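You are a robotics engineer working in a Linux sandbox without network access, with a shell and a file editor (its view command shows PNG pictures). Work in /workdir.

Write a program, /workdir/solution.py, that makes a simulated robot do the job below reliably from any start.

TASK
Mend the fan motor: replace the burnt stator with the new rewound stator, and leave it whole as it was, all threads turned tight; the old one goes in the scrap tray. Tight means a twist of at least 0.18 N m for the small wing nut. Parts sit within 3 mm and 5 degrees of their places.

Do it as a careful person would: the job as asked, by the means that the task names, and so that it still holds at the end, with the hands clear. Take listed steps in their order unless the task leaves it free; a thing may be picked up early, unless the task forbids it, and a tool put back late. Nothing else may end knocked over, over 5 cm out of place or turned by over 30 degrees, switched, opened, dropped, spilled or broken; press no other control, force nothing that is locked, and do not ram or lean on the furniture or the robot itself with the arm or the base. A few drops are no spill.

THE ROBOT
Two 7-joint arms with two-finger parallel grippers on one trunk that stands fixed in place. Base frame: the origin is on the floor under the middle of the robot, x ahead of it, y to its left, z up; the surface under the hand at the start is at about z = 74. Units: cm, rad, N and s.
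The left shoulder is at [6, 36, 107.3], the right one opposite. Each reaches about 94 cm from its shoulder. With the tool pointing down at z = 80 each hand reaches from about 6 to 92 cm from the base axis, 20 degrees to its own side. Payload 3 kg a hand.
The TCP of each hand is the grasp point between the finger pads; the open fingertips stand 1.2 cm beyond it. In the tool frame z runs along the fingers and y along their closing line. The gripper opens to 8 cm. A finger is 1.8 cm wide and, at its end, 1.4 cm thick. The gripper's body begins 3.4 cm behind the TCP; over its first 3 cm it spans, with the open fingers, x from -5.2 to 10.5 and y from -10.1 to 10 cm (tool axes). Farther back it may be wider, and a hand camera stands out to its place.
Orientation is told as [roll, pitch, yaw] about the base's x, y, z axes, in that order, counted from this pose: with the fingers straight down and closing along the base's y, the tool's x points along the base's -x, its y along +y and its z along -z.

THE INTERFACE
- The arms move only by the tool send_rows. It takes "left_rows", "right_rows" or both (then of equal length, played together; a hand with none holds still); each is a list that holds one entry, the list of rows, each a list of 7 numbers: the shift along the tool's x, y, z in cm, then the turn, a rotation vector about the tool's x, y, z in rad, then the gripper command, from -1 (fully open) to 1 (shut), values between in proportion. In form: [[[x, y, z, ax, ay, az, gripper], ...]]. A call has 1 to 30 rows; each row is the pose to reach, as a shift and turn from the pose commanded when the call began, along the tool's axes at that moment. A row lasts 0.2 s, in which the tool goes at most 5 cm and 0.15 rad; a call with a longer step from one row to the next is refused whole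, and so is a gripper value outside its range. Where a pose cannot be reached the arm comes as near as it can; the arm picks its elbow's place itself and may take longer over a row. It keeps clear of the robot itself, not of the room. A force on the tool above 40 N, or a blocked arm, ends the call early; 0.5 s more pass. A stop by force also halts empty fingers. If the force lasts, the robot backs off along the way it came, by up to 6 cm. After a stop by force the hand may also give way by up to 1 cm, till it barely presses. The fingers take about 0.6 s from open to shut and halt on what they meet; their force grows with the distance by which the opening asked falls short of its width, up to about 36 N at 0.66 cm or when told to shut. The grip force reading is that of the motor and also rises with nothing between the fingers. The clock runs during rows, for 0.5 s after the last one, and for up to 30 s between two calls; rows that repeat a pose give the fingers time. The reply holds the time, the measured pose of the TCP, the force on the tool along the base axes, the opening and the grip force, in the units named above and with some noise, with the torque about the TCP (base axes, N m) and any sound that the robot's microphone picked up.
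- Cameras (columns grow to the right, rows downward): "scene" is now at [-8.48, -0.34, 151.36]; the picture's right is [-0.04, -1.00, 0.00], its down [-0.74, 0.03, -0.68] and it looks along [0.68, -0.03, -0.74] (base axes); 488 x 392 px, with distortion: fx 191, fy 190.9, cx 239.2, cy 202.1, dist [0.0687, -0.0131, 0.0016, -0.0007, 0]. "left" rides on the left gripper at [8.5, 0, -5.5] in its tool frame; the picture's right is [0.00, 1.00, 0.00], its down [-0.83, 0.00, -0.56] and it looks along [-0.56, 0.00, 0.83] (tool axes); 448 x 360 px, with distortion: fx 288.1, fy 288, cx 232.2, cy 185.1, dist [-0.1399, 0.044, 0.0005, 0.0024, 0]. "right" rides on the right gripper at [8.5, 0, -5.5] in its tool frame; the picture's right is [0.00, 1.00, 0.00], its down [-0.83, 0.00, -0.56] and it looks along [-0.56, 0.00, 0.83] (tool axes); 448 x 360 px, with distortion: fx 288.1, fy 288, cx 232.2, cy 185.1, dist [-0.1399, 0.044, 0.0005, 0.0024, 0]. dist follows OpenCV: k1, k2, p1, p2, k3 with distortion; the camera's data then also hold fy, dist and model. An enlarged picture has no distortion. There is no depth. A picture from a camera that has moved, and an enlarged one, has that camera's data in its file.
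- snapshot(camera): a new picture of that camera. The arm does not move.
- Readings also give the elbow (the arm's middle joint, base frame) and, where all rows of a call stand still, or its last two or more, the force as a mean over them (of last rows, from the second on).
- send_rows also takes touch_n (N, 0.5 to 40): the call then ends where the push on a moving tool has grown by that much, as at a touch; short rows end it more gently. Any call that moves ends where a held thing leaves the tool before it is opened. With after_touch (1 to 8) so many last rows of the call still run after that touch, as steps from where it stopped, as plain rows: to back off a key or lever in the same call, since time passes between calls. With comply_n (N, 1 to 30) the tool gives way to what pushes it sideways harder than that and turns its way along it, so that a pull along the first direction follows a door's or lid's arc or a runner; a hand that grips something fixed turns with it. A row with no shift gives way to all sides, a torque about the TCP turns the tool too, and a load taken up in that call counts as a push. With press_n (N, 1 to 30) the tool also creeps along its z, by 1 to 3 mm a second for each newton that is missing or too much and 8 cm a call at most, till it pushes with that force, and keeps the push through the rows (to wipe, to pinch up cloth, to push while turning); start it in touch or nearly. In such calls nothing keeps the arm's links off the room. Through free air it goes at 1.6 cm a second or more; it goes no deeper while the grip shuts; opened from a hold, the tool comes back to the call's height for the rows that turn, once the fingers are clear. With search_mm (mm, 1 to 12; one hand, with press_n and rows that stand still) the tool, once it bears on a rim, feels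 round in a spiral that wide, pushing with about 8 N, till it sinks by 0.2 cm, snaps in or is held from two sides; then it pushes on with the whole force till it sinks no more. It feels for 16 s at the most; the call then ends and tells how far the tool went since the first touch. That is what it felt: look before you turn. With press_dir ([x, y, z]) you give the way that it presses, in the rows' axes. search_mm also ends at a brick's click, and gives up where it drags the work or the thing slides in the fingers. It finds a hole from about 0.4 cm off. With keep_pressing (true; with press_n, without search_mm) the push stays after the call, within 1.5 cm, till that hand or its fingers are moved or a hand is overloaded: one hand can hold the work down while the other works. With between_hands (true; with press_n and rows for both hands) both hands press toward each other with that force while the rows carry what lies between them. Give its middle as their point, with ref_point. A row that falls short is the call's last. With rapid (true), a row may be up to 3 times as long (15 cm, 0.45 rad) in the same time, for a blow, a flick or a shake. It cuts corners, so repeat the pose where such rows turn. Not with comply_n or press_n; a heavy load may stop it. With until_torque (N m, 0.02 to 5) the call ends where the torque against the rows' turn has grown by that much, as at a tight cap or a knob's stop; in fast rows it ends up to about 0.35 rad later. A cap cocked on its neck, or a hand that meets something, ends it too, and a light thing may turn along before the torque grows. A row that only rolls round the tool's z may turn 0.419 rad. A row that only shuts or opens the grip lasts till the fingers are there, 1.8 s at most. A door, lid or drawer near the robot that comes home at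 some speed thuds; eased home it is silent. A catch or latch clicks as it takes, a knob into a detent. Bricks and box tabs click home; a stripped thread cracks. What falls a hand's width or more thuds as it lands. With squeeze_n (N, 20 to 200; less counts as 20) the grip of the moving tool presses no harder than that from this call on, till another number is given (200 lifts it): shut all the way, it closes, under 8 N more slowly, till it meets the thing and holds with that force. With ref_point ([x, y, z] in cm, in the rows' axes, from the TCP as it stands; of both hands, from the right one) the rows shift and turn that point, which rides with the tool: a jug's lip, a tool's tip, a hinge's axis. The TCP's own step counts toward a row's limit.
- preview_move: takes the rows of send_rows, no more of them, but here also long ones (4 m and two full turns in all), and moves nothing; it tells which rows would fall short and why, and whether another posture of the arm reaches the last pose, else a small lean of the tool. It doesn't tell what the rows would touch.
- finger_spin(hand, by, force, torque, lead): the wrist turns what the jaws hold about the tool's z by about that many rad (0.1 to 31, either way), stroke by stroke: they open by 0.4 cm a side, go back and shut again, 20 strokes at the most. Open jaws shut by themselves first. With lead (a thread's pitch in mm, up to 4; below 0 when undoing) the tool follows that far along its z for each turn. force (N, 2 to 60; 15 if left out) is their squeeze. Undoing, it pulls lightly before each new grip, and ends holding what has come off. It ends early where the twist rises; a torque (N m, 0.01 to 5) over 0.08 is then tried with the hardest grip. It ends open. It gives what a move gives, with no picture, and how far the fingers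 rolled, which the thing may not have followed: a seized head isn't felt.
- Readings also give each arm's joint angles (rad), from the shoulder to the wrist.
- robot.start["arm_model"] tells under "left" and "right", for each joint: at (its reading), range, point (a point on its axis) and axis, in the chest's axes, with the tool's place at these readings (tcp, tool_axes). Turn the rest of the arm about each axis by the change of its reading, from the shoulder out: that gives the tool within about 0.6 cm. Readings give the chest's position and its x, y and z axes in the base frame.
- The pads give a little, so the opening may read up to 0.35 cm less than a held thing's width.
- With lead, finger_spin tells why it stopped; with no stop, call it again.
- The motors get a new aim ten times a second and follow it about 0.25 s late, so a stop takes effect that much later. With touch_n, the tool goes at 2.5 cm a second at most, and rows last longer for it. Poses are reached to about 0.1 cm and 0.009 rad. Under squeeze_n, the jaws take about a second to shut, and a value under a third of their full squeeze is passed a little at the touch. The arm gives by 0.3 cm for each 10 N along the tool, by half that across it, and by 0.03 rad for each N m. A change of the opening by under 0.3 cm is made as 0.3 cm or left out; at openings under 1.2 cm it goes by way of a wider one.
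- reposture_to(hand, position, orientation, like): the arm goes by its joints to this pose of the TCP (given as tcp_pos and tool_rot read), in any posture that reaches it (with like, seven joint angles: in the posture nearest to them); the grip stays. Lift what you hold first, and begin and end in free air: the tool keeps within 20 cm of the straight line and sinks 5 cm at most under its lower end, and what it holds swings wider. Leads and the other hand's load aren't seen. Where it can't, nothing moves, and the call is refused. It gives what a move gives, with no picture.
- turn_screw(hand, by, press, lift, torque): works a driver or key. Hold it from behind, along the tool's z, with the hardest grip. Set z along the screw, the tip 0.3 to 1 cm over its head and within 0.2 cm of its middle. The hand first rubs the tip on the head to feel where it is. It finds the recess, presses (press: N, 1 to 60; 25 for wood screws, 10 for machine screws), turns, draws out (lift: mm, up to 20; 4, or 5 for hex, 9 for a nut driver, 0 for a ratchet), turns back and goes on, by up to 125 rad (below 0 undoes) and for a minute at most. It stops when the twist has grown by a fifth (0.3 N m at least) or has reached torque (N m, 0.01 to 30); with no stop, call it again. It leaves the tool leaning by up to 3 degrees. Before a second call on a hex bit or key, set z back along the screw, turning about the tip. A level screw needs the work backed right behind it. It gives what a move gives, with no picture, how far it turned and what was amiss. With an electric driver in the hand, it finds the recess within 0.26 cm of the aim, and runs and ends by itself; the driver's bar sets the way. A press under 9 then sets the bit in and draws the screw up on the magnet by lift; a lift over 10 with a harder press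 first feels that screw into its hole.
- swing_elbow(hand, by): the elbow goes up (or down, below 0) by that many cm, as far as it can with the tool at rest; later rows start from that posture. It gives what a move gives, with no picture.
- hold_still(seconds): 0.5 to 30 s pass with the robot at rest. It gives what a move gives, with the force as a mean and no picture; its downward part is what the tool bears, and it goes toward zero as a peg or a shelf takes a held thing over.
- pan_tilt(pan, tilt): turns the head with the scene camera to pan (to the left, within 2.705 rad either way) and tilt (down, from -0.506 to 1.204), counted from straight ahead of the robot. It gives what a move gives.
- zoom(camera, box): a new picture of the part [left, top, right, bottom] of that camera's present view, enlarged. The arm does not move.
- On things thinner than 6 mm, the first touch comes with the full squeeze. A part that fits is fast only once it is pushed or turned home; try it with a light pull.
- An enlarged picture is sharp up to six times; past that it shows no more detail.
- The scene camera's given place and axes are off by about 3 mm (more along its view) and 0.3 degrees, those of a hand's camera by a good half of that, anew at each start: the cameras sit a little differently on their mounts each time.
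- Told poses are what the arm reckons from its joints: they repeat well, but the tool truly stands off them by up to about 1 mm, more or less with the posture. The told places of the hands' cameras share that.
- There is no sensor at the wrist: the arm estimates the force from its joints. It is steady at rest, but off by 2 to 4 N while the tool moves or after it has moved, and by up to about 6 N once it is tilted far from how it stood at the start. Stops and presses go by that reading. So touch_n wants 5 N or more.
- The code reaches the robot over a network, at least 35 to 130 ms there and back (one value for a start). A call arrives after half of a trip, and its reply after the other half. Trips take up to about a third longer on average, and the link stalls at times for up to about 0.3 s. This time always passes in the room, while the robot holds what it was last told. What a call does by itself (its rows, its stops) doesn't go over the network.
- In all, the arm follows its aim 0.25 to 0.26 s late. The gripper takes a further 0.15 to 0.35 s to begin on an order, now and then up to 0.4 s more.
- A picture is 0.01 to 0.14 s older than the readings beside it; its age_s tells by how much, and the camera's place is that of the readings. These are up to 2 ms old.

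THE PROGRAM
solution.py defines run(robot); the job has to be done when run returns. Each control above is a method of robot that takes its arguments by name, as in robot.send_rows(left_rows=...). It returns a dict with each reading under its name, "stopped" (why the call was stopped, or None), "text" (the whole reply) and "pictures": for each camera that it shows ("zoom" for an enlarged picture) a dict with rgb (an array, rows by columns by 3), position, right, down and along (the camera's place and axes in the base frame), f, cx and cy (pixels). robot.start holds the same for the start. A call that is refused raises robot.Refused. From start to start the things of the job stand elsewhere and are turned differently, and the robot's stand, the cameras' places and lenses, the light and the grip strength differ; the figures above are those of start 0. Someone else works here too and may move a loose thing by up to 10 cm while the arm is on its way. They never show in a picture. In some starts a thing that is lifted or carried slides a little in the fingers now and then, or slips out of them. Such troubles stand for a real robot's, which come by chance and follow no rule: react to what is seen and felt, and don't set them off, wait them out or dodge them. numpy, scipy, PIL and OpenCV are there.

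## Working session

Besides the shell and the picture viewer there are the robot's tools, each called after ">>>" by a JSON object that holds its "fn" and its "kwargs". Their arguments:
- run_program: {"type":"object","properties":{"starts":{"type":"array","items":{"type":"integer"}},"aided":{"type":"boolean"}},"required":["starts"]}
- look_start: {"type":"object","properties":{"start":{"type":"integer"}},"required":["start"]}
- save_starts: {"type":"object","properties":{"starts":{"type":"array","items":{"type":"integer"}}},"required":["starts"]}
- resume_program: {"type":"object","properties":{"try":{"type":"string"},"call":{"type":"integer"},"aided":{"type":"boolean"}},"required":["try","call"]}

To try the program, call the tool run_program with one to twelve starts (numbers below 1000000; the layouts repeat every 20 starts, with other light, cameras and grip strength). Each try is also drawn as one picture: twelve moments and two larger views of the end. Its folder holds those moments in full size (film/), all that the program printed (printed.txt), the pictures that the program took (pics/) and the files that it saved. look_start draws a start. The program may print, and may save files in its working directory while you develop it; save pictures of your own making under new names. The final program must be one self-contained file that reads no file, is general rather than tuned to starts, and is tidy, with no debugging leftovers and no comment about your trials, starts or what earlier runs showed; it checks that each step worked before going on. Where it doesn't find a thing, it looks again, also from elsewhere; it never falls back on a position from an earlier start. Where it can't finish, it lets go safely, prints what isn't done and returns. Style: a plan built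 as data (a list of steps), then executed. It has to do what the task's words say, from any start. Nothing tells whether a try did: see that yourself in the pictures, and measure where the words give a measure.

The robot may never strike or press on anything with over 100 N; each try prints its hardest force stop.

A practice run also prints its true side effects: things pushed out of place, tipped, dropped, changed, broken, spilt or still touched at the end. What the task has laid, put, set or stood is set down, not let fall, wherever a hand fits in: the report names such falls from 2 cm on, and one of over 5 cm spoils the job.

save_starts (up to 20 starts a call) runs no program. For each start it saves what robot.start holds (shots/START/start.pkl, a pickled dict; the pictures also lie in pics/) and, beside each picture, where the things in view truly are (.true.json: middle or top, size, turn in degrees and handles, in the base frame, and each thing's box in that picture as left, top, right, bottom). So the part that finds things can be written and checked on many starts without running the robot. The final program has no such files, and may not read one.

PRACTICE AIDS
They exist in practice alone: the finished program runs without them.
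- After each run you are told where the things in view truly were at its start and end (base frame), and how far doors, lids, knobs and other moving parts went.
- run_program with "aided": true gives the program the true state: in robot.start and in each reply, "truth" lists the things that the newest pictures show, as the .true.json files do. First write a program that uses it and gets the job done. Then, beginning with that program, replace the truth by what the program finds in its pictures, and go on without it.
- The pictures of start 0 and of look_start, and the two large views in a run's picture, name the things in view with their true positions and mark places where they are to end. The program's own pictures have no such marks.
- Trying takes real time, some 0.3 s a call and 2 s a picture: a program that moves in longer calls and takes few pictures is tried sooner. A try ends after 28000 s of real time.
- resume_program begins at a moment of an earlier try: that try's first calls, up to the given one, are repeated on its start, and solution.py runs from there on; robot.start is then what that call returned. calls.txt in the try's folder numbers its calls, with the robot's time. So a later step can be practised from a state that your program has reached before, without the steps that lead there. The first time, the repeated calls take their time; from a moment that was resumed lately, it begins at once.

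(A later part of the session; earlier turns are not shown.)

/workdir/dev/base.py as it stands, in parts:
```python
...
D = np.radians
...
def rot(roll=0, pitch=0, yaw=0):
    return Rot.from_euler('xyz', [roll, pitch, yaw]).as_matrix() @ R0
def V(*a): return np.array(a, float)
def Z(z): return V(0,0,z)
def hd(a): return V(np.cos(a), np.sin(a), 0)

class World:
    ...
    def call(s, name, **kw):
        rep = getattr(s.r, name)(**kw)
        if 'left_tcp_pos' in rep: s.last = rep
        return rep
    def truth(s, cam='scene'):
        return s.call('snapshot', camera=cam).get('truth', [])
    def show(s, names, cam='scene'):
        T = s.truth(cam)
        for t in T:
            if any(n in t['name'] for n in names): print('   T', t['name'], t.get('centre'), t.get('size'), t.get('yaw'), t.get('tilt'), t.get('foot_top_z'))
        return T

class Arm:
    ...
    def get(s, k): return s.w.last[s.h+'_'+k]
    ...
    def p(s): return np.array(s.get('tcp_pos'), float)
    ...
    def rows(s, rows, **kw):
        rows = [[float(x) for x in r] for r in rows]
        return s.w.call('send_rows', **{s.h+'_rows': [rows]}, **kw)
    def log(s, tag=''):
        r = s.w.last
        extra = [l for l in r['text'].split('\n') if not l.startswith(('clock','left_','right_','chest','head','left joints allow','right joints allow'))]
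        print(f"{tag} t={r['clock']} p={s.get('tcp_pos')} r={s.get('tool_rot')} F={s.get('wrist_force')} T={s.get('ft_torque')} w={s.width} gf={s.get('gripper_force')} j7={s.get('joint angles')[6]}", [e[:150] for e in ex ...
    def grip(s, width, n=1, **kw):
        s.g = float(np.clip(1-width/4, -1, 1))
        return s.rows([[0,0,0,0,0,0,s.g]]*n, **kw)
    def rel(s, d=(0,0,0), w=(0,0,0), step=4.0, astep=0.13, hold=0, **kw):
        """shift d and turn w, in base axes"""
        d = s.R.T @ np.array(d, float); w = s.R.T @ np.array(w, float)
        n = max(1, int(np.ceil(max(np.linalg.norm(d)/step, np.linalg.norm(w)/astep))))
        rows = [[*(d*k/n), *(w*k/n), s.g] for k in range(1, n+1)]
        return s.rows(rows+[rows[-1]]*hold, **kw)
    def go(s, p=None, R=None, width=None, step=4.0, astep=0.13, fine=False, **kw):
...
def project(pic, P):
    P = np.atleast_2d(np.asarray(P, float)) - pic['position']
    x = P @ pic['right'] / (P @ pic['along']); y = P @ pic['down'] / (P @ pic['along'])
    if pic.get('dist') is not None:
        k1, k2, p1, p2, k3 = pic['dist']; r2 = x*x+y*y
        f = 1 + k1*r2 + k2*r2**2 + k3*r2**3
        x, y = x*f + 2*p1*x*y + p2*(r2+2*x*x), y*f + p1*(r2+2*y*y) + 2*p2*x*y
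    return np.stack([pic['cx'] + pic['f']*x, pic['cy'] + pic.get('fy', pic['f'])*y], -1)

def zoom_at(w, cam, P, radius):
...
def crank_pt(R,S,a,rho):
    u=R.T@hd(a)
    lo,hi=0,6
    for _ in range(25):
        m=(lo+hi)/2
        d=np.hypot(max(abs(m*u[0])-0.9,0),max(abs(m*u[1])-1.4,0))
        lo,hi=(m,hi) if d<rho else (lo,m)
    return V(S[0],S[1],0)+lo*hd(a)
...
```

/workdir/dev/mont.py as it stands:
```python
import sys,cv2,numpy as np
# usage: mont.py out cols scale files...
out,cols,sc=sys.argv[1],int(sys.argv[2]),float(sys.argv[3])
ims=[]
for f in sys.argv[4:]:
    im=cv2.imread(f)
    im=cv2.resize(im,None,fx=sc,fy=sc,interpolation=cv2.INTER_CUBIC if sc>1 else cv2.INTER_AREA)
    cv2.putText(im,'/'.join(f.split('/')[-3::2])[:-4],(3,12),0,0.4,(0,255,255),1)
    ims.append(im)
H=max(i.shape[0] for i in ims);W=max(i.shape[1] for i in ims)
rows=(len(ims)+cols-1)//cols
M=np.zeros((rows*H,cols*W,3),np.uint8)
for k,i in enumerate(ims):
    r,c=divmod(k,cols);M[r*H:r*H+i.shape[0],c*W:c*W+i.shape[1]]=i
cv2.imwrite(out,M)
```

View /workdir/m.png

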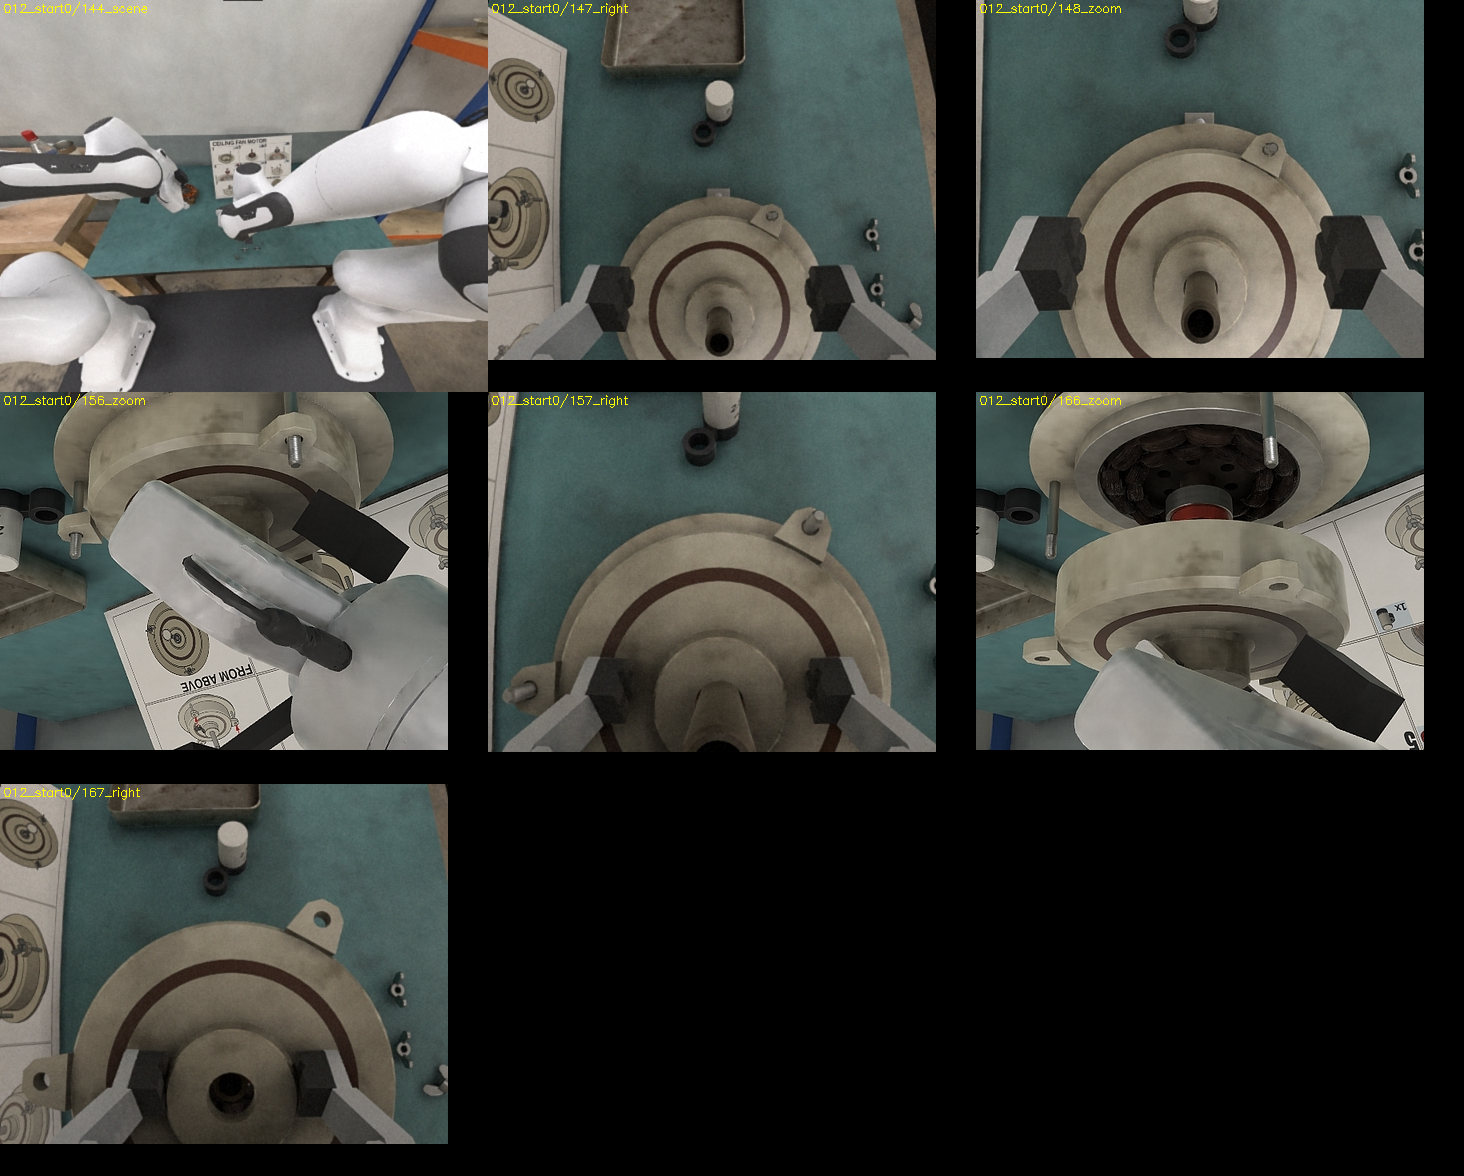

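```bash
cd /workdir; awk '$2>126 && $2<142' runs/012_start0/calls.txt; cat dev/base.py > solution.py; cat >> solution.py <<'E'
def run(robot):
    w=World(robot); L, A = Arm(w,'left'), Arm(w,'right')
    C=V(48.5,-5,0)
    A.log('start'); A.g=1
    zoom_at(w,'right',A.p,2.5); w.show(['nut'],'right')
    P=C+V(-16,5,0)
    A.go(P+Z(91),rot()); A.log('moved'); zoom_at(w,'right',A.p,2.5); w.show(['nut'],'right')
    A.go(P+Z(76.6),rot()); A.log('down'); zoom_at(w,'right',A.p,2.5); w.show(['nut'],'right')
    A.rel(Z(-1.2),step=0.1,touch_n=5); A.log('touch'); zoom_at(w,'right',A.p,2.5)
E
```

```text
80 126.7 s send_rows
81 127.5 s send_rows
82 129.3 s send_rows
83 131.3 s send_rows
84 134.1 s send_rows
85 135.5 s send_rows
86 138.5 s send_rows
87 139.9 s send_rows
88 141.6 s send_rows
```

>>> {"fn": "resume_program", "kwargs": {"try": "012_start0", "call": 83, "aided": true}}

```text
start 0: the program ran to its end; ended at 140 s after 14 calls; force stops 0; side effects: fm nut1 is still touched; picture: runs/013_start0/film.png
truly, at the start (base frame, cm): rewound stator middle [66.0, 24.3, 81.7], turned -101.0 degrees; top cover middle [49.4, -5.0, 81.7], turned -90.0 degrees; clip-on capacitor middle [47.6, -6.5, 86.8], turned -120.0 degrees; small wing nut middle [56.5, -5.0, 83.4], turned -90.0 degrees; small wing nut middle [44.5, 1.9, 83.4], turned -90.0 degrees; small wing nut middle [44.5, -11.9, 83.4], turned -90.0 degrees; burnt stator middle [48.5, -5.0, 82.8], turned -90.0 degrees; scrap top [53.5, -37.0, 74.4], turned -90.0 degrees; motor housing middle [48.5, -5.0, 80.0], turned -90.0 degrees; stator rest block middle [66.0, 24.3, 75.3], turned -101.0 degrees; scrap tray middle [53.5, -37.0, 75.5], turned -90.0 degrees; motor leaflet middle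 [75.1, -11.3, 87.3], turned -85.0 degrees
truly, at the end (base frame, cm): rewound stator middle [66.0, 24.3, 81.7], turned -101.0 degrees; top cover middle [49.4, -4.9, 81.7], turned -90.0 degrees; clip-on capacitor middle [49.1, -22.8, 76.6], turned -123.0 degrees; small wing nut middle [56.4, -4.9, 83.4], turned -90.0 degrees; small wing nut middle [32.6, -0.1, 74.9], turned 92.0 degrees; small wing nut middle [32.5, -9.9, 74.9], turned -90.0 degrees; burnt stator middle [48.4, -5.0, 82.8], turned -89.0 degrees; scrap top [53.5, -37.0, 74.4], turned -90.0 degrees; motor housing middle [48.4, -5.0, 80.0], turned -90.0 degrees; stator rest block middle [66.0, 24.3, 75.3], turned -101.0 degrees; scrap tray middle [53.5, -37.0, 75.5], turned -90.0 degrees; motor leaflet middle [75.1, -11.3, 87.3], turned -85.0 degrees
start t=131.3 p=[44.59, 1.95, 91.05] r=[0.007, 0.0, -1.658] F=[2.8, 1.9, -2.1] T=[-0.26, 0.56, -0.05] w=3.33 gf=16.9 j7=1.916 
   T small wing nut [56.4, -4.9, 83.4] [3.4, 1.4, 1.8] -90.0 0 [82.5, 84.3]
   T small wing nut [44.5, 1.9, 89.9] [3.4, 1.4, 1.8] -3.0 0 [89.1, 90.8]
   T small wing nut [32.5, -9.9, 74.9] [3.4, 1.4, 1.8] -90.0 0 [74.0, 75.8]
moved t=134.8 p=[32.4, -0.01, 90.96] r=[0.0, 0.0, 0.002] F=[2.2, 1.4, 1.2] T=[-0.2, 0.55, -0.03] w=3.33 gf=17.9 j7=0.782 
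   T small wing nut [56.4, -4.9, 83.4] [3.4, 1.4, 1.8] -90.0 0 [82.5, 84.3]
   T small wing nut [32.4, 0.0, 89.9] [3.4, 1.4, 1.8] 92.0 0 [89.0, 90.8]
   T small wing nut [32.5, -9.9, 74.9] [3.4, 1.4, 1.8] -90.0 0 [74.0, 75.8]
down t=136.8 p=[32.5, -0.11, 76.56] r=[0.0, 0.0, -0.002] F=[1.1, -0.2, 0.6] T=[-0.11, 0.42, 0.11] w=3.33 gf=17.6 j7=0.255 
   T small wing nut [56.4, -4.9, 83.4] [3.4, 1.4, 1.8] -90.0 0 [82.5, 84.3]
   T small wing nut [32.5, -0.1, 75.5] [3.4, 1.4, 1.8] 92.0 0 [74.6, 76.4]
   T small wing nut [32.5, -9.9, 74.9] [3.4, 1.4, 1.8] -90.0 0 [74.0, 75.8]
touch t=139.3 p=[32.57, -0.09, 75.97] r=[-0.002, 0.0, -0.002] F=[2.2, -2.1, 1.7] T=[0.2, 0.33, -0.02] w=3.33 gf=17.3 j7=0.237 ["stopped in row 9 (right hand): the force on the tool changed by as much as was asked; the commanded pose now lies on the row's line, as far along as t"]
```

```bash
cd /workdir; python dev/mont.py m.png 4 0.8 $(ls runs/013_start0/pics/*zoom.png | tail -4) 
```

```text
(no output)
```

View /workdir/m.png

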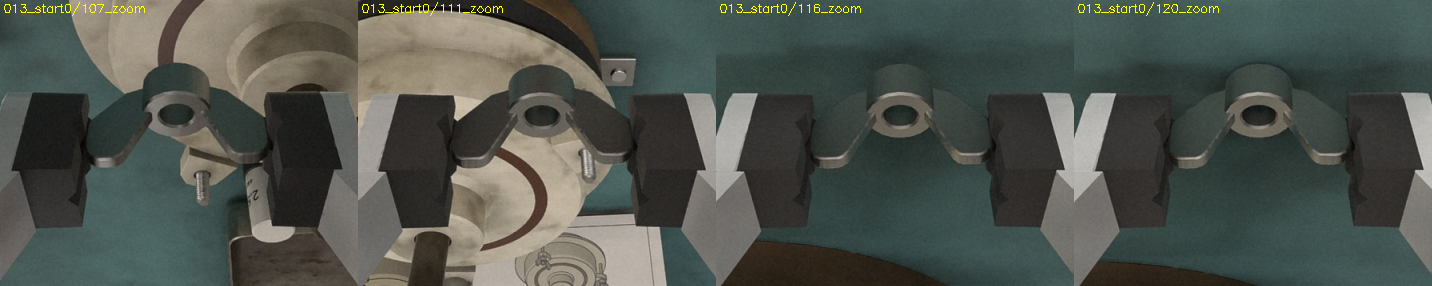

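```bash
cd /workdir; cat dev/base.py > solution.py; cat >> solution.py <<'E'
def run(robot):
    w=World(robot); L, A = Arm(w,'left'), Arm(w,'right')
    A.log('start'); A.g=1
    zoom_at(w,'right',A.p,2.5); w.show(['nut'],'right')
E
```

```text
(no output)
```

>>> {"fn": "resume_program", "kwargs": {"try": "012_start0", "call": 85, "aided": true}}

```text
start 0: the program ran to its end; ended at 136 s after 3 calls; force stops 0; side effects: fm nut1 is still touched; picture: runs/014_start0/film.png
truly, at the start (base frame, cm): rewound stator middle [66.0, 24.3, 81.7], turned -101.0 degrees; top cover middle [49.4, -5.0, 81.7], turned -90.0 degrees; clip-on capacitor middle [47.6, -6.5, 86.8], turned -120.0 degrees; small wing nut middle [56.5, -5.0, 83.4], turned -90.0 degrees; small wing nut middle [44.5, 1.9, 83.4], turned -90.0 degrees; small wing nut middle [44.5, -11.9, 83.4], turned -90.0 degrees; burnt stator middle [48.5, -5.0, 82.8], turned -90.0 degrees; scrap top [53.5, -37.0, 74.4], turned -90.0 degrees; motor housing middle [48.5, -5.0, 80.0], turned -90.0 degrees; stator rest block middle [66.0, 24.3, 75.3], turned -101.0 degrees; scrap tray middle [53.5, -37.0, 75.5], turned -90.0 degrees; motor leaflet middle [75.1, -11.3, 87.3], turned -85.0 degrees
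truly, at the end (base frame, cm): rewound stator middle [66.0, 24.3, 81.7], turned -101.0 degrees; top cover middle [49.4, -4.9, 81.7], turned -90.0 degrees; small wing nut middle [30.4, -1.1, 75.5], turned 110.0 degrees; small wing nut middle [32.5, -9.9, 74.9], turned -90.0 degrees; motor housing middle [48.4, -5.0, 80.0], turned -90.0 degrees; stator rest block middle [66.0, 24.3, 75.3], turned -101.0 degrees
start t=136.1 p=[30.42, -1.09, 76.64] r=[-0.005, 0.005, 0.309] F=[0.7, 0.9, 0.2] T=[-0.2, 0.31, 0.07] w=3.33 gf=16.9 j7=-0.012 
   T small wing nut [30.4, -1.1, 75.5] [3.4, 1.4, 1.8] 110.0 1 [74.6, 76.4]
   T small wing nut [32.5, -9.9, 74.9] [3.4, 1.4, 1.8] -90.0 0 [74.0, 75.8]
```

```bash
cd /workdir
cat >> dev/base.py <<'E'

def lean(yaw, th=D(45)):
    return rot(0,0,yaw) @ Rot.from_rotvec([0,th,0]).as_matrix()
E
cat dev/base.py > solution.py; cat >> solution.py <<'E'
class Lost(Exception): pass
class Job:
    def __init__(s, robot):
        s.w=w=World(robot); s.L,s.A=Arm(w,'left'),Arm(w,'right')
        s.looks=[]; s.T={}; s.nuts=[]
        s.mount={}
        for a in (s.L,s.A):
            pic=robot.start['pictures'][a.h]
            s.mount[a.h]=(a.R.T@(pic['position']-a.p), a.R.T@np.array([pic['right'],pic['down'],pic['along']]).T, pic)
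        s.note(robot.start)
    def note(s,rep):
        s.nuts=[]
        for t in rep.get('truth',[]):
            if 'nut' in t['name']: s.nuts.append(t)
            else: s.T[t['name']]=t
    def look(s,a,P,rad,tag):
        o,M,pic=s.mount[a.h]; M=a.R@M
        cam=dict(pic,position=a.p+a.R@o,right=M[:,0],down=M[:,1],along=M[:,2])
        u,v=project(cam,P)[0]; H,W=pic['rgb'].shape[:2]
        h=np.clip(pic['f']*rad/np.linalg.norm(P-cam['position']),H/12,H/2); k=h*W/H
        u=np.clip(u,k,W-k); v=np.clip(v,h,H-h)
        rep=s.w.call('zoom',camera=a.h,box=[float(b) for b in (u-k,v-h,u+k,v+h)])
        s.note(rep)
        s.looks.append(dict(tag=tag,hand=a.h,pic=rep['pictures']['zoom'],p=a.p,R=a.R,width=a.width,truth=rep.get('truth'),P=P,clock=s.w.last['clock']))
    def base(s,name):
        t=s.T[name]; c=V(*t['centre']); c[2]=t['foot_top_z'][0]
        if name=='top cover': c-=0.93*hd(D(t['yaw']+90))
        if name=='clip-on capacitor': c-=1.72*hd(D(t['yaw']))
        return c
    def nut(s,P):
        t=min(s.nuts,key=lambda t:np.linalg.norm(V(*t['centre'])-P)); s.T['nut']=t
        return s.base('nut'),t['yaw']
    def go(s,a,*x,held=False,**k):
        rep=a.go(*x,**k)
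        if rep['stopped']:
            a.log('STOP')
            if 'left the tool' in rep['stopped']: raise Lost
    def pr(s,name): t=s.T[name]; print('     T',name,t['centre'],t['yaw'],t['tilt'],t['foot_top_z'])
    def put(s,a,p,width,force=6):
        s.go(a,p+Z(0.5)); a.rel(Z(-0.9),step=0.2,touch_n=force); a.log(f'  put {p}'); a.grip(width)
    def rest(s,a):
        sg=1 if a.h=='left' else -1
        s.go(a,V(a.p[0],a.p[1],max(a.p[2],96)))
        s.go(a,V(42,38*sg,102),rot())
    def housing(s): return s.base('motor housing')*V(1,1,0), D(s.T['motor housing']['yaw']+90)
    GRIP={'clip-on capacitor':(3.4,4.6,89.3),'top cover':(4.95,6.5,89.5),'thrust ring':(1.58,4.8,89.3),'upper bearing':(1.6,5.2,89.3),'burnt stator':(10.3,4,85),'rewound stator':(10.3,4,85)}
    def tcp(s,name,b):
        if name=='clip-on capacitor': return b+3.1*hd(D(s.T[name]['yaw']))+Z(3.4), rot(0,0,D(s.T[name]['yaw']))
        if 'stator' in name: return b+Z(10.3), rot()
        return b+V(0,-0.2,s.GRIP[name][0]), lean(D(-90))
    def pick(s,a,name):
        dz,wd,top=s.GRIP[name]; b=s.base(name); p,R=s.tcp(name,b)
        s.go(a,V(*a.p[:2],max(a.p[2],92.5)))
        s.go(a,V(*p[:2],max(92.5,p[2]+6)),R,width=wd)
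        if b[2]<75 and 'stator' not in name: s.go(a,p+Z(7),R)
        rad={'top cover':9.5,'burnt stator':8,'rewound stator':8,'clip-on capacitor':4.5}.get(name,3.5)
        s.look(a,b+Z({'top cover':3.5}.get(name,dz*0.5)),rad,'pre '+name); s.pr(name)
        if 'stator' in name: s.look(a,b+Z(11.7),2.5,'pretop '+name)
        b=s.base(name); p,R=s.tcp(name,b)
        s.go(a,p,R,fine=True,step=2); a.grip(0); a.log('  grip '+name)
        s.go(a,p+Z(1),R,step=0.4); a.log('  lift')
        s.go(a,p+Z(top-b[2]),R,step=2)
        s.held(a,name,b+Z(top-b[2]))
        return p-b
    def held(s,a,name,b):
        rad={'top cover':9.5,'burnt stator':7,'rewound stator':7,'clip-on capacitor':3.5}.get(name,2.3)
        s.look(a,b+Z({'top cover':3.5,'burnt stator':3,'rewound stator':3}.get(name,0.7)),rad,'held '+name); s.pr(name); print('     off',a.p-s.base(name))
    def park(s,a,name,P,z=74):
        off=s.pick(a,name); s.go(a,V(*(P+off)[:2],a.p[2])); s.go(a,P+off+Z(z+1.5))
        s.held(a,name,a.p-off)
        s.put(a,P+off+Z(z),s.GRIP[name][1]); s.go(a,a.p+Z(7)); s.look(a,P+Z(z+1),9 if name in('top cover','burnt stator') else 4,'parked '+name); s.pr(name)
    def fit(s,a,name,seat,entry,shaft='rewound stator'):
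        R=s.tcp(name,s.base(name))[1]
        C,al=s.housing()
        s.go(a,V(*a.p[:2],max(a.p[2],94)))
        s.go(a,C+Z(94 if name!='rewound stator' else 92)+(3.1*hd(D(240)) if 'cap' in name else 0),R); s.look(a,C+Z(80),10,'motor before '+name)
        if name!=shaft: s.look(a,C+Z(88.7),2,'shaft before '+name); s.pr(shaft)
        C,al=s.housing(); s.pr('motor housing')
        off=s.pick(a,name)
        if name!=shaft: C=s.base(shaft)*V(1,1,0)
        R=a.R if name not in('top cover','clip-on capacitor') else Rot.from_rotvec([0,0,al-D(s.T[name]['yaw']+(90 if 'cover' in name else 120))]).as_matrix()@a.R
        s.go(a,V(*(C+off)[:2],a.p[2]),R)
        s.go(a,C+off+Z(entry+0.5),R,fine=True); s.held(a,name,a.p-off)
        d=(C-s.base(name))*V(1,1,0)
        if np.linalg.norm(d)>0.12: s.go(a,a.p+d,R,fine=True); off=off+d
        for k in range(3):
            rep=a.rel(Z(seat-0.3+off[2]-a.p[2]),step=0.4,touch_n=8); a.log(f'  down to {seat+off[2]:.2f}')
            if a.p[2]-off[2]<seat+0.15: break
            s.held(a,name,a.p-off)
            a.rows([[0,0,0,0,0,0,1]]*3,press_n=12,search_mm=3,press_dir=[float(x) for x in a.R.T@Z(-1)]); a.log('  search')
        s.look(a,C+Z(seat+1),5,'seated '+name)
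        a.grip(s.GRIP[name][1]); s.go(a,V(*a.p[:2],max(93,a.p[2]+5))); s.look(a,C+Z(seat+1),9 if name in('top cover','rewound stator') else 3.5,'fitted '+name); s.pr(name); s.pr('motor housing')
    def stud(s,k):
        C,al=s.housing(); a=al+D(120*k)
        hand=s.L if k==1 or (k==0 and C[1]>0) else s.A
        psi0=a if k==0 else (a+np.pi+np.pi)%(2*np.pi)-np.pi
        return C+8*hd(a),hand,psi0
    def crank(s,a,S,psi0,wing,turns_to,z,dz):
        """push wing (heading) round by the angle turns_to"""
        sg=np.sign(turns_to); end=wing+turns_to
        yaw=end-sg*D(60); yaw=(yaw-psi0+np.pi/2)%np.pi+psi0-np.pi/2
        R=rot(0,0,yaw); ph=wing-sg*D(90); tot=end-sg*D(60)-ph
        s.go(a,crank_pt(R,S,ph,1)+Z(z+2),R,width=0); s.go(a,crank_pt(R,S,ph,1)+Z(z),R)
        n=int(np.ceil(abs(tot)/D(30))); pts=[crank_pt(R,S,ph+tot*k/n,1)+Z(z+dz*k/n) for k in range(1,n+1)]
        pts.append(pts[-1]); pts.append(pts[-1]+Z(2))
        for i in range(0,len(pts),30):
            rep=a.rows([[*(a.R.T@(q-a.p)),0,0,0,1] for q in pts[i:i+30]])
            if rep['stopped']: a.log('STOP crank'); break
    def see_nut(s,a,S,z,yaw,tag):
        s.go(a,S+Z(z+6.5),rot(0,0,yaw),width=4.6); s.look(a,S+Z(z+0.7),2.3,tag); b,y=s.nut(S+Z(z)); s.pr('nut'); return b,D(y)
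    def unscrew(s,k,P):
        S,a,psi0=s.stud(k)
        s.go(a,V(*a.p[:2],max(a.p[2],92))); s.go(a,S+Z(92),rot(0,0,psi0))
        b,y=s.see_nut(a,S,82.5,psi0+(D(-25) if k==0 else 0),'tight nut'); S=b*V(1,1,0)
        st=(y-psi0+D(63))%D(90)-D(63)
        if st>D(5): print('bad start')
        s.go(a,S+Z(84.6),rot(0,0,psi0+st),fine=True); a.grip(0); a.log('  g')
        a.rel(w=Z(D(58))); a.log('  loosened'); a.grip(4.6); a.rel(Z(2))
        y+=D(58); goal=psi0+D(100)
        s.crank(a,S,psi0,y,D(6*360)+(goal-y)%np.pi,84.55,0.6)
        b,y=s.see_nut(a,S,83.1,psi0+D(10),'loose nut'); print('     want',np.degrees(goal))
        yaw=(y-psi0)%np.pi+psi0-np.pi/2
        s.go(a,b+Z(2.0),rot(0,0,yaw),fine=True); a.grip(0); a.log('  g')
        s.go(a,b+Z(4.5 if k else 8.5),step=1); s.look(a,a.p-Z(1.3),2,'held nut'); s.nut(a.p); s.pr('nut')
        s.go(a,P+Z(a.p[2]),rot(0,0,0)); s.go(a,P+Z(78)); s.look(a,a.p-Z(1.3),2,'held nut'); s.nut(a.p); s.pr('nut'); print('     off',a.p-s.base('nut'))
        s.put(a,P+Z(76),4.6); s.go(a,P+Z(92))
    def screw(s,k,P):
        S,a,psi0=s.stud(k)
        s.go(a,V(*a.p[:2],max(a.p[2],92))); s.go(a,S+Z(92),rot(0,0,psi0-D(55))); s.go(a,S+Z(88)); s.look(a,S+Z(83),2,'stud'); S,a,psi0=s.stud(k)
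        s.go(a,a.p+Z(4)); s.go(a,P+Z(92),rot())
        b,y=s.see_nut(a,P,74,0,'parked nut')
        s.go(a,b+Z(2.0),rot(0,0,y%np.pi-np.pi/2),fine=True); a.grip(0); a.log('  g')
        s.go(a,b+Z(13.5 if k else 17.5)); R=rot(0,0,psi0-D(55)); s.go(a,S+Z(a.p[2]),R)
        s.go(a,S+Z(86.3),R,fine=True); s.look(a,a.p-Z(1.7),2,'held nut over stud'); b,y=s.nut(a.p); s.pr('nut'); print('     off',a.p-b)
        d=(S-b)*V(1,1,0)
        if np.linalg.norm(d)>0.12: s.go(a,a.p+d,R,fine=True)
        a.rel(Z(-1.3),step=0.2,touch_n=6); a.log('  on stud 85.1'); a.grip(4.6)
        b,y=s.see_nut(a,S,83.1,psi0-D(55),'placed nut')
        s.crank(a,S,psi0,y,-D(6*360-27),85.15,-0.55)
        b,y=s.see_nut(a,S,82.5,psi0+D(55),'run nut')
        yaw=(y-psi0+np.pi/2)%np.pi+psi0-np.pi/2
        s.go(a,b+Z(2.1),rot(0,0,yaw),fine=True); a.grip(0); tq=[a.get('ft_torque')[2]]
        for j in range(15):
            a.rel(w=Z(D(-7)),hold=2); tq.append(a.get('ft_torque')[2])
            if np.mean(tq[-3:])>0.33: break
        print('  twist',tq); a.log('  tight'); a.grip(4.6)
        s.see_nut(a,S,82.5,psi0+D(25),'tight nut'); s.go(a,S+Z(92))
def run(robot):
    j=Job(robot)
    try: job(j)
    except Lost:
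        j.w.call('hold_still',seconds=1); j.w.show([''])
    finally: pickle.dump(dict(looks=j.looks,start=robot.start),open('looks.pkl','wb'))
def job(j):
    A,L=j.A,j.L
    j.rest(L); j.rest(A)
    rep=j.w.call('snapshot',camera='scene'); j.note(rep); j.looks.append(dict(tag='scene',pic=rep['pictures']['scene'],truth=rep['truth']))
    for a in (L,A):
        for y in (-4.9,4.9): j.look(a,a.p+a.R@V(0.9,y,0.3),1.8,'finger')
    C,al=j.housing()
    j.go(A,C+V(0,-2,98),lean(D(-90))); j.look(A,C+Z(82),11,'survey')
    spots=[C+V(-14.5,0,0),C+V(-14.5,7,0),C+V(-2,-16,0)]
    j.park(A,'clip-on capacitor',C+V(9,-15,0))
    j.unscrew(2,spots[2])
    if C[1]>0: j.rest(A)
    j.unscrew(0,spots[0])
    if C[1]<=0: j.rest(A)
    j.unscrew(1,spots[1]); j.rest(L)
    j.park(A,'top cover',C+V(-14,-34,0))
    j.go(A,V(*A.p[:2],94)); j.go(A,C+V(0,-1,94)); j.look(A,C+Z(80),10,'open')
    j.park(A,'thrust ring',C+V(-16.5,-8,0))
    j.park(A,'upper bearing',C+V(-16.5,-14,0))
    j.go(A,V(*A.p[:2],94)); T=V(*j.T['scrap']['top']); j.go(A,T*V(1,1,0)+Z(96),rot()); j.look(A,T,13,'tray')
    j.park(A,'burnt stator',T*V(1,1,0),74.3); j.rest(A)
    j.fit(L,'rewound stator',77,80.5); j.rest(L)
    j.fit(A,'upper bearing',81.2,88.7)
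    j.fit(A,'thrust ring',82.3,88.7)
    j.fit(A,'top cover',79.2,85.2)
    j.screw(2,spots[2])
    if C[1]>0: j.rest(A)
    j.screw(0,spots[0])
    if C[1]<=0: j.rest(A)
    j.screw(1,spots[1]); j.rest(L)
    j.fit(A,'clip-on capacitor',84.2,88.7); j.rest(A)
E
cp solution.py dev/aided1.py
```

```text
(no output)
```

>>> {"fn": "run_program", "kwargs": {"starts": [0,10], "aided": true}}

```text
start 0: the program ran to its end; ended at 706 s after 521 calls; force stops 10, the hardest at 101 N; side effects: none; picture: runs/015_start0/film.png
truly, at the start (base frame, cm): rewound stator middle [66.0, 24.3, 81.7], turned -101.0 degrees; top cover middle [49.4, -5.0, 81.7], turned -90.0 degrees; clip-on capacitor middle [47.6, -6.5, 86.8], turned -120.0 degrees; small wing nut middle [56.5, -5.0, 83.4], turned -90.0 degrees; small wing nut middle [44.5, 1.9, 83.4], turned -90.0 degrees; small wing nut middle [44.5, -11.9, 83.4], turned -90.0 degrees; burnt stator middle [48.5, -5.0, 82.8], turned -90.0 degrees; scrap top [53.5, -37.0, 74.4], turned -90.0 degrees; motor housing middle [48.5, -5.0, 80.0], turned -90.0 degrees; stator rest block middle [66.0, 24.3, 75.3], turned -101.0 degrees; scrap tray middle [53.5, -37.0, 75.5], turned -90.0 degrees; motor leaflet middle [75.1, -11.3, 87.3], turned -85.0 degrees
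truly, at the end (base frame, cm): rewound stator middle [48.4, -4.7, 82.8], turned -98.0 degrees; upper bearing middle [49.6, -26.6, 78.8], turned 28.0 degrees; top cover middle [49.2, -4.9, 81.7], turned -106.0 degrees; clip-on capacitor middle [47.4, -6.2, 86.8], turned -123.0 degrees; small wing nut middle [56.3, -5.0, 83.4], turned 30.0 degrees; small wing nut middle [44.7, 2.5, 83.4], turned -37.0 degrees; small wing nut middle [45.6, -20.5, 74.9], turned -117.0 degrees; burnt stator middle [49.6, -26.6, 79.8], turned 32.0 degrees; scrap top [53.6, -40.3, 74.4], turned -84.0 degrees; motor housing middle [48.4, -4.7, 80.0], turned -93.0 degrees; scrap tray middle [53.6, -40.3, 75.5], turned -84.0 degrees; motor leaflet middle [75.1, -11.3, 87.3], turned -85.0 degrees; stator rest block middle [66.0, 24.3, 75.3], turned -101.0 degrees; white spirit bottle middle [65.0, 75.0, 100.1], turned -90.0 degrees; lid middle [65.0, 75.0, 111.5], turned -90.0 degrees
 twist [-0.01, 0.2, 0.0, 0.08, 0.04, 0.29, 0.11, 0.47, 0.68]
  tight t=583.2 p=[56.6, -4.79, 84.6] r=[-0.009, 0.003, 0.25] F=[6.7, -2.0, 1.5] T=[-0.09, 0.55, 0.68] w=0.73 gf=35.5 j7=-0.246 ['stops so far: 10, the hardest at 101 N']
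     T nut [56.4, -4.8, 83.4] 31.0 0 [82.5, 84.3]
     T nut [33.9, 2.0, 74.9] 90.0 0 [74.0, 75.8]
  g t=606.5 p=[33.95, 2.0, 76.0] r=[-0.002, -0.003, -0.005] F=[0.2, 1.0, -0.4] T=[-0.09, 0.1, 0.03] w=3.3 gf=36.0 j7=0.719 ['stops so far: 10, the hardest at 101 N']
     T nut [44.4, 2.4, 85.2] -26.0 0 [84.3, 86.1]
     off [ 0.04 -0.01  2.03]
  on stud 85.1 t=620.3 p=[44.56, 2.36, 85.11] r=[-0.007, 0.005, -2.026] F=[1.5, 1.6, 0.4] T=[-0.28, 0.19, 0.11] w=3.3 gf=36.1 j7=-1.344 ['stops so far: 10, the hardest at 101 N', "stopped in row 7 (left hand): the force on the tool changed by as much as was asked; the commanded pose now lies on the row's line, as far along as th"]
     T nut [44.6, 2.4, 84.0] -26.0 0 [83.1, 84.9]
     T nut [44.6, 2.4, 83.4] 2.0 0 [82.5, 84.3]
  twist [0.11, 0.1, 0.0, 0.16, 0.07, 0.14, -0.04, 0.63, 0.81]
  tight t=659.2 p=[44.75, 2.43, 84.6] r=[0.0, -0.007, -0.917] F=[4.7, 2.9, -0.1] T=[-0.25, 0.27, 0.81] w=0.7 gf=36.2 j7=-0.288 ['stops so far: 10, the hardest at 101 N']
     T nut [44.7, 2.5, 83.4] -37.0 0 [82.5, 84.3]
     T rewound stator [48.4, -4.7, 82.8] -98.0 0 [77.0, 88.7]
     T motor housing [48.4, -4.7, 80.0] -93.0 0 [76.2, 83.8]
     T clip-on capacitor [58.9, -27.0, 76.6] 170.0 0 [74.0, 79.1]
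  grip clip-on capacitor t=682.7 p=[57.57, -26.79, 77.42] r=[-0.006, 0.004, 2.965] F=[2.5, -0.6, 0.1] T=[-0.03, 0.45, 0.13] w=2.68 gf=35.9 j7=-2.328 ['stops so far: 10, the hardest at 101 N']
  lift t=683.9 p=[57.54, -26.76, 78.31] r=[0.002, 0.005, 2.965] F=[3.2, 0.9, -1.9] T=[-0.25, 0.45, 0.0] w=2.68 gf=35.7 j7=-2.335 ['stops so far: 10, the hardest at 101 N']
     T clip-on capacitor [58.9, -26.9, 91.9] 170.0 0 [89.3, 94.5]
     off [-2.964  0.409  3.48 ]
     T clip-on capacitor [46.0, -3.0, 91.7] -123.0 1 [89.1, 94.3]
     off [-1.587 -2.603  3.48 ]
  down to 87.60 t=698.6 p=[46.78, -7.24, 87.59] r=[0.007, 0.002, -2.133] F=[2.9, -1.5, 0.4] T=[0.03, 0.57, 0.14] w=2.68 gf=36.3 j7=-3.173 ['stops so far: 10, the hardest at 101 N', "stopped in row 14 (right hand): the force on the tool changed by as much as was asked; the commanded pose now lies on the row's line, as far along as "]
     T clip-on capacitor [47.4, -6.2, 86.8] -123.0 4 [84.1, 89.5]
     T motor housing [48.4, -4.7, 80.0] -93.0 0 [76.2, 83.8]

start 10: the program ran to its end; ended at 173 s after 123 calls; force stops 3, the hardest at 87 N; side effects: none; picture: runs/015_start10/film.png
truly, at the start (base frame, cm): rewound stator middle [76.2, 29.0, 81.7], turned -108.0 degrees; top cover middle [64.5, 10.0, 81.7], turned -90.0 degrees; clip-on capacitor middle [62.6, 8.5, 86.8], turned -120.0 degrees; small wing nut middle [71.5, 10.0, 83.4], turned -90.0 degrees; small wing nut middle [59.5, 16.9, 83.4], turned -90.0 degrees; small wing nut middle [59.5, 3.1, 83.4], turned -90.0 degrees; burnt stator middle [63.5, 10.0, 82.8], turned -90.0 degrees; scrap top [68.5, -22.0, 74.4], turned -90.0 degrees; scrap tray middle [68.5, -22.0, 75.5], turned -90.0 degrees; stator rest block middle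 [76.2, 29.0, 75.3], turned -108.0 degrees; motor housing middle [63.5, 10.0, 80.0], turned -90.0 degrees
truly, at the end (base frame, cm): rewound stator middle [76.2, 29.0, 81.7], turned -108.0 degrees; top cover middle [64.2, 10.0, 81.7], turned -98.0 degrees; clip-on capacitor middle [63.2, 11.9, 86.8], turned 94.0 degrees; small wing nut middle [49.1, 10.0, 74.9], turned 90.0 degrees; small wing nut middle [60.2, 17.6, 83.4], turned 17.0 degrees; small wing nut middle [61.8, -5.2, 74.9], turned -89.0 degrees; burnt stator middle [63.3, 10.2, 82.8], turned -102.0 degrees; scrap top [68.5, -22.0, 74.4], turned -90.0 degrees; motor housing middle [63.3, 10.2, 80.0], turned -98.0 degrees; stator rest block middle [76.2, 29.0, 75.3], turned -108.0 degrees; motor leaflet middle [95.8, 16.7, 87.3], turned -95.0 degrees; scrap tray middle [68.5, -22.0, 75.5], turned -90.0 degrees
e on the tool changed by as much as was asked; the commanded pose now lies on the row's line, as far along as th"]
     T nut [59.3, 17.0, 83.4] -89.0 0 [82.5, 84.3]
  g t=152.8 p=[59.33, 17.01, 84.75] r=[0.002, -0.002, -1.554] F=[-0.7, 1.6, 10.5] T=[-0.5, 0.04, -0.21] w=0.5 gf=36.0 j7=-1.073 ['stops so far: 1, the hardest at 76 N']
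  loosened t=155.2 p=[59.35, 16.95, 84.76] r=[0.016, 0.011, -0.543] F=[2.2, 1.7, 11.4] T=[0.07, 0.32, -0.33] w=0.5 gf=36.1 j7=-0.129 ['stops so far: 1, the hardest at 76 N']
STOP crank t=162.7 p=[60.33, 15.7, 84.85] r=[-0.035, -0.04, -0.367] F=[0.0, -0.7, 0.0] T=[0.21, 0.15, -0.14] w=0.04 gf=0.0 j7=-0.017 ['stops so far: 2, the hardest at 76 N', 'stopped in row 6 (left hand): the force on the tool passed its limit at 48 N (the readings are from after the stop); the commanded pose is now the mea']
STOP t=163.8 p=[59.6, 15.24, 85.17] r=[-0.028, -0.021, -0.52] F=[-1.5, -0.3, 0.6] T=[-0.13, 0.19, -0.24] w=3.2 gf=0.1 j7=-0.134 ['stops so far: 3, the hardest at 87 N', 'stopped in row 3 (left hand): the force on the tool passed its limit at 87 N (the readings are from after the stop); the commanded pose is now the mea']
     T nut [60.4, 17.7, 83.4] 15.0 0 [82.5, 84.3]
     want 41.00000000000001
  g t=170.2 p=[60.62, 17.77, 84.74] r=[0.009, -0.007, -1.307] F=[4.9, 1.8, 11.8] T=[-0.45, -0.25, -0.33] w=3.28 gf=36.4 j7=-0.86 ['stops so far: 3, the hardest at 87 N']
STOP t=171.6 p=[59.97, 17.66, 86.27] r=[-0.002, 0.011, -1.307] F=[1.0, 0.7, 0.2] T=[-0.08, 0.19, -0.17] w=1.94 gf=0.1 j7=-0.857 ['stops so far: 3, the hardest at 87 N', 'stopped in row 3 (left hand): the held thing left the tool; the commanded pose is now the measured one']
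   T rewound stator [76.2, 29.0, 81.7] [10.4, 10.4, 11.7] -108.0 0 [75.8, 87.5]
   T top cover [64.2, 10.0, 81.7] [15.8, 15.9, 5.0] -98.0 0 [79.2, 84.2]
   T clip-on capacitor [63.2, 11.9, 86.8] [5.8, 3.0, 5.1] 94.0 3 [84.1, 89.5]
   T small wing nut [49.1, 10.0, 74.9] [3.4, 1.4, 1.8] 90.0 0 [74.0, 75.8]
   T small wing nut [60.2, 17.6, 83.4] [3.4, 1.4, 1.8] 17.0 0 [82.5, 84.3]
   T burnt stator [63.3, 10.2, 82.8] [10.4, 10.4, 11.7] -102.0 0 [77.0, 88.7]
   T scrap None [16.4, 15.4] -90.0 None None
   T motor housing [63.3, 10.2, 80.0] [18.0, 17.7, 7.6] -98.0 0 [76.2, 83.8]
   T stator rest block [76.2, 29.0, 75.3] [10.0, 10.0, 2.6] -108.0 0 [74.0, 76.6]
   T motor leaflet [95.8, 16.7, 87.3] [42.0, 19.3, 26.5] -95.0 0 [74.0, 100.5]
   T scrap tray [68.5, -22.0, 75.5] [17.0, 16.0, 3.0] -90.0 0 [74.0, 77.0]
```

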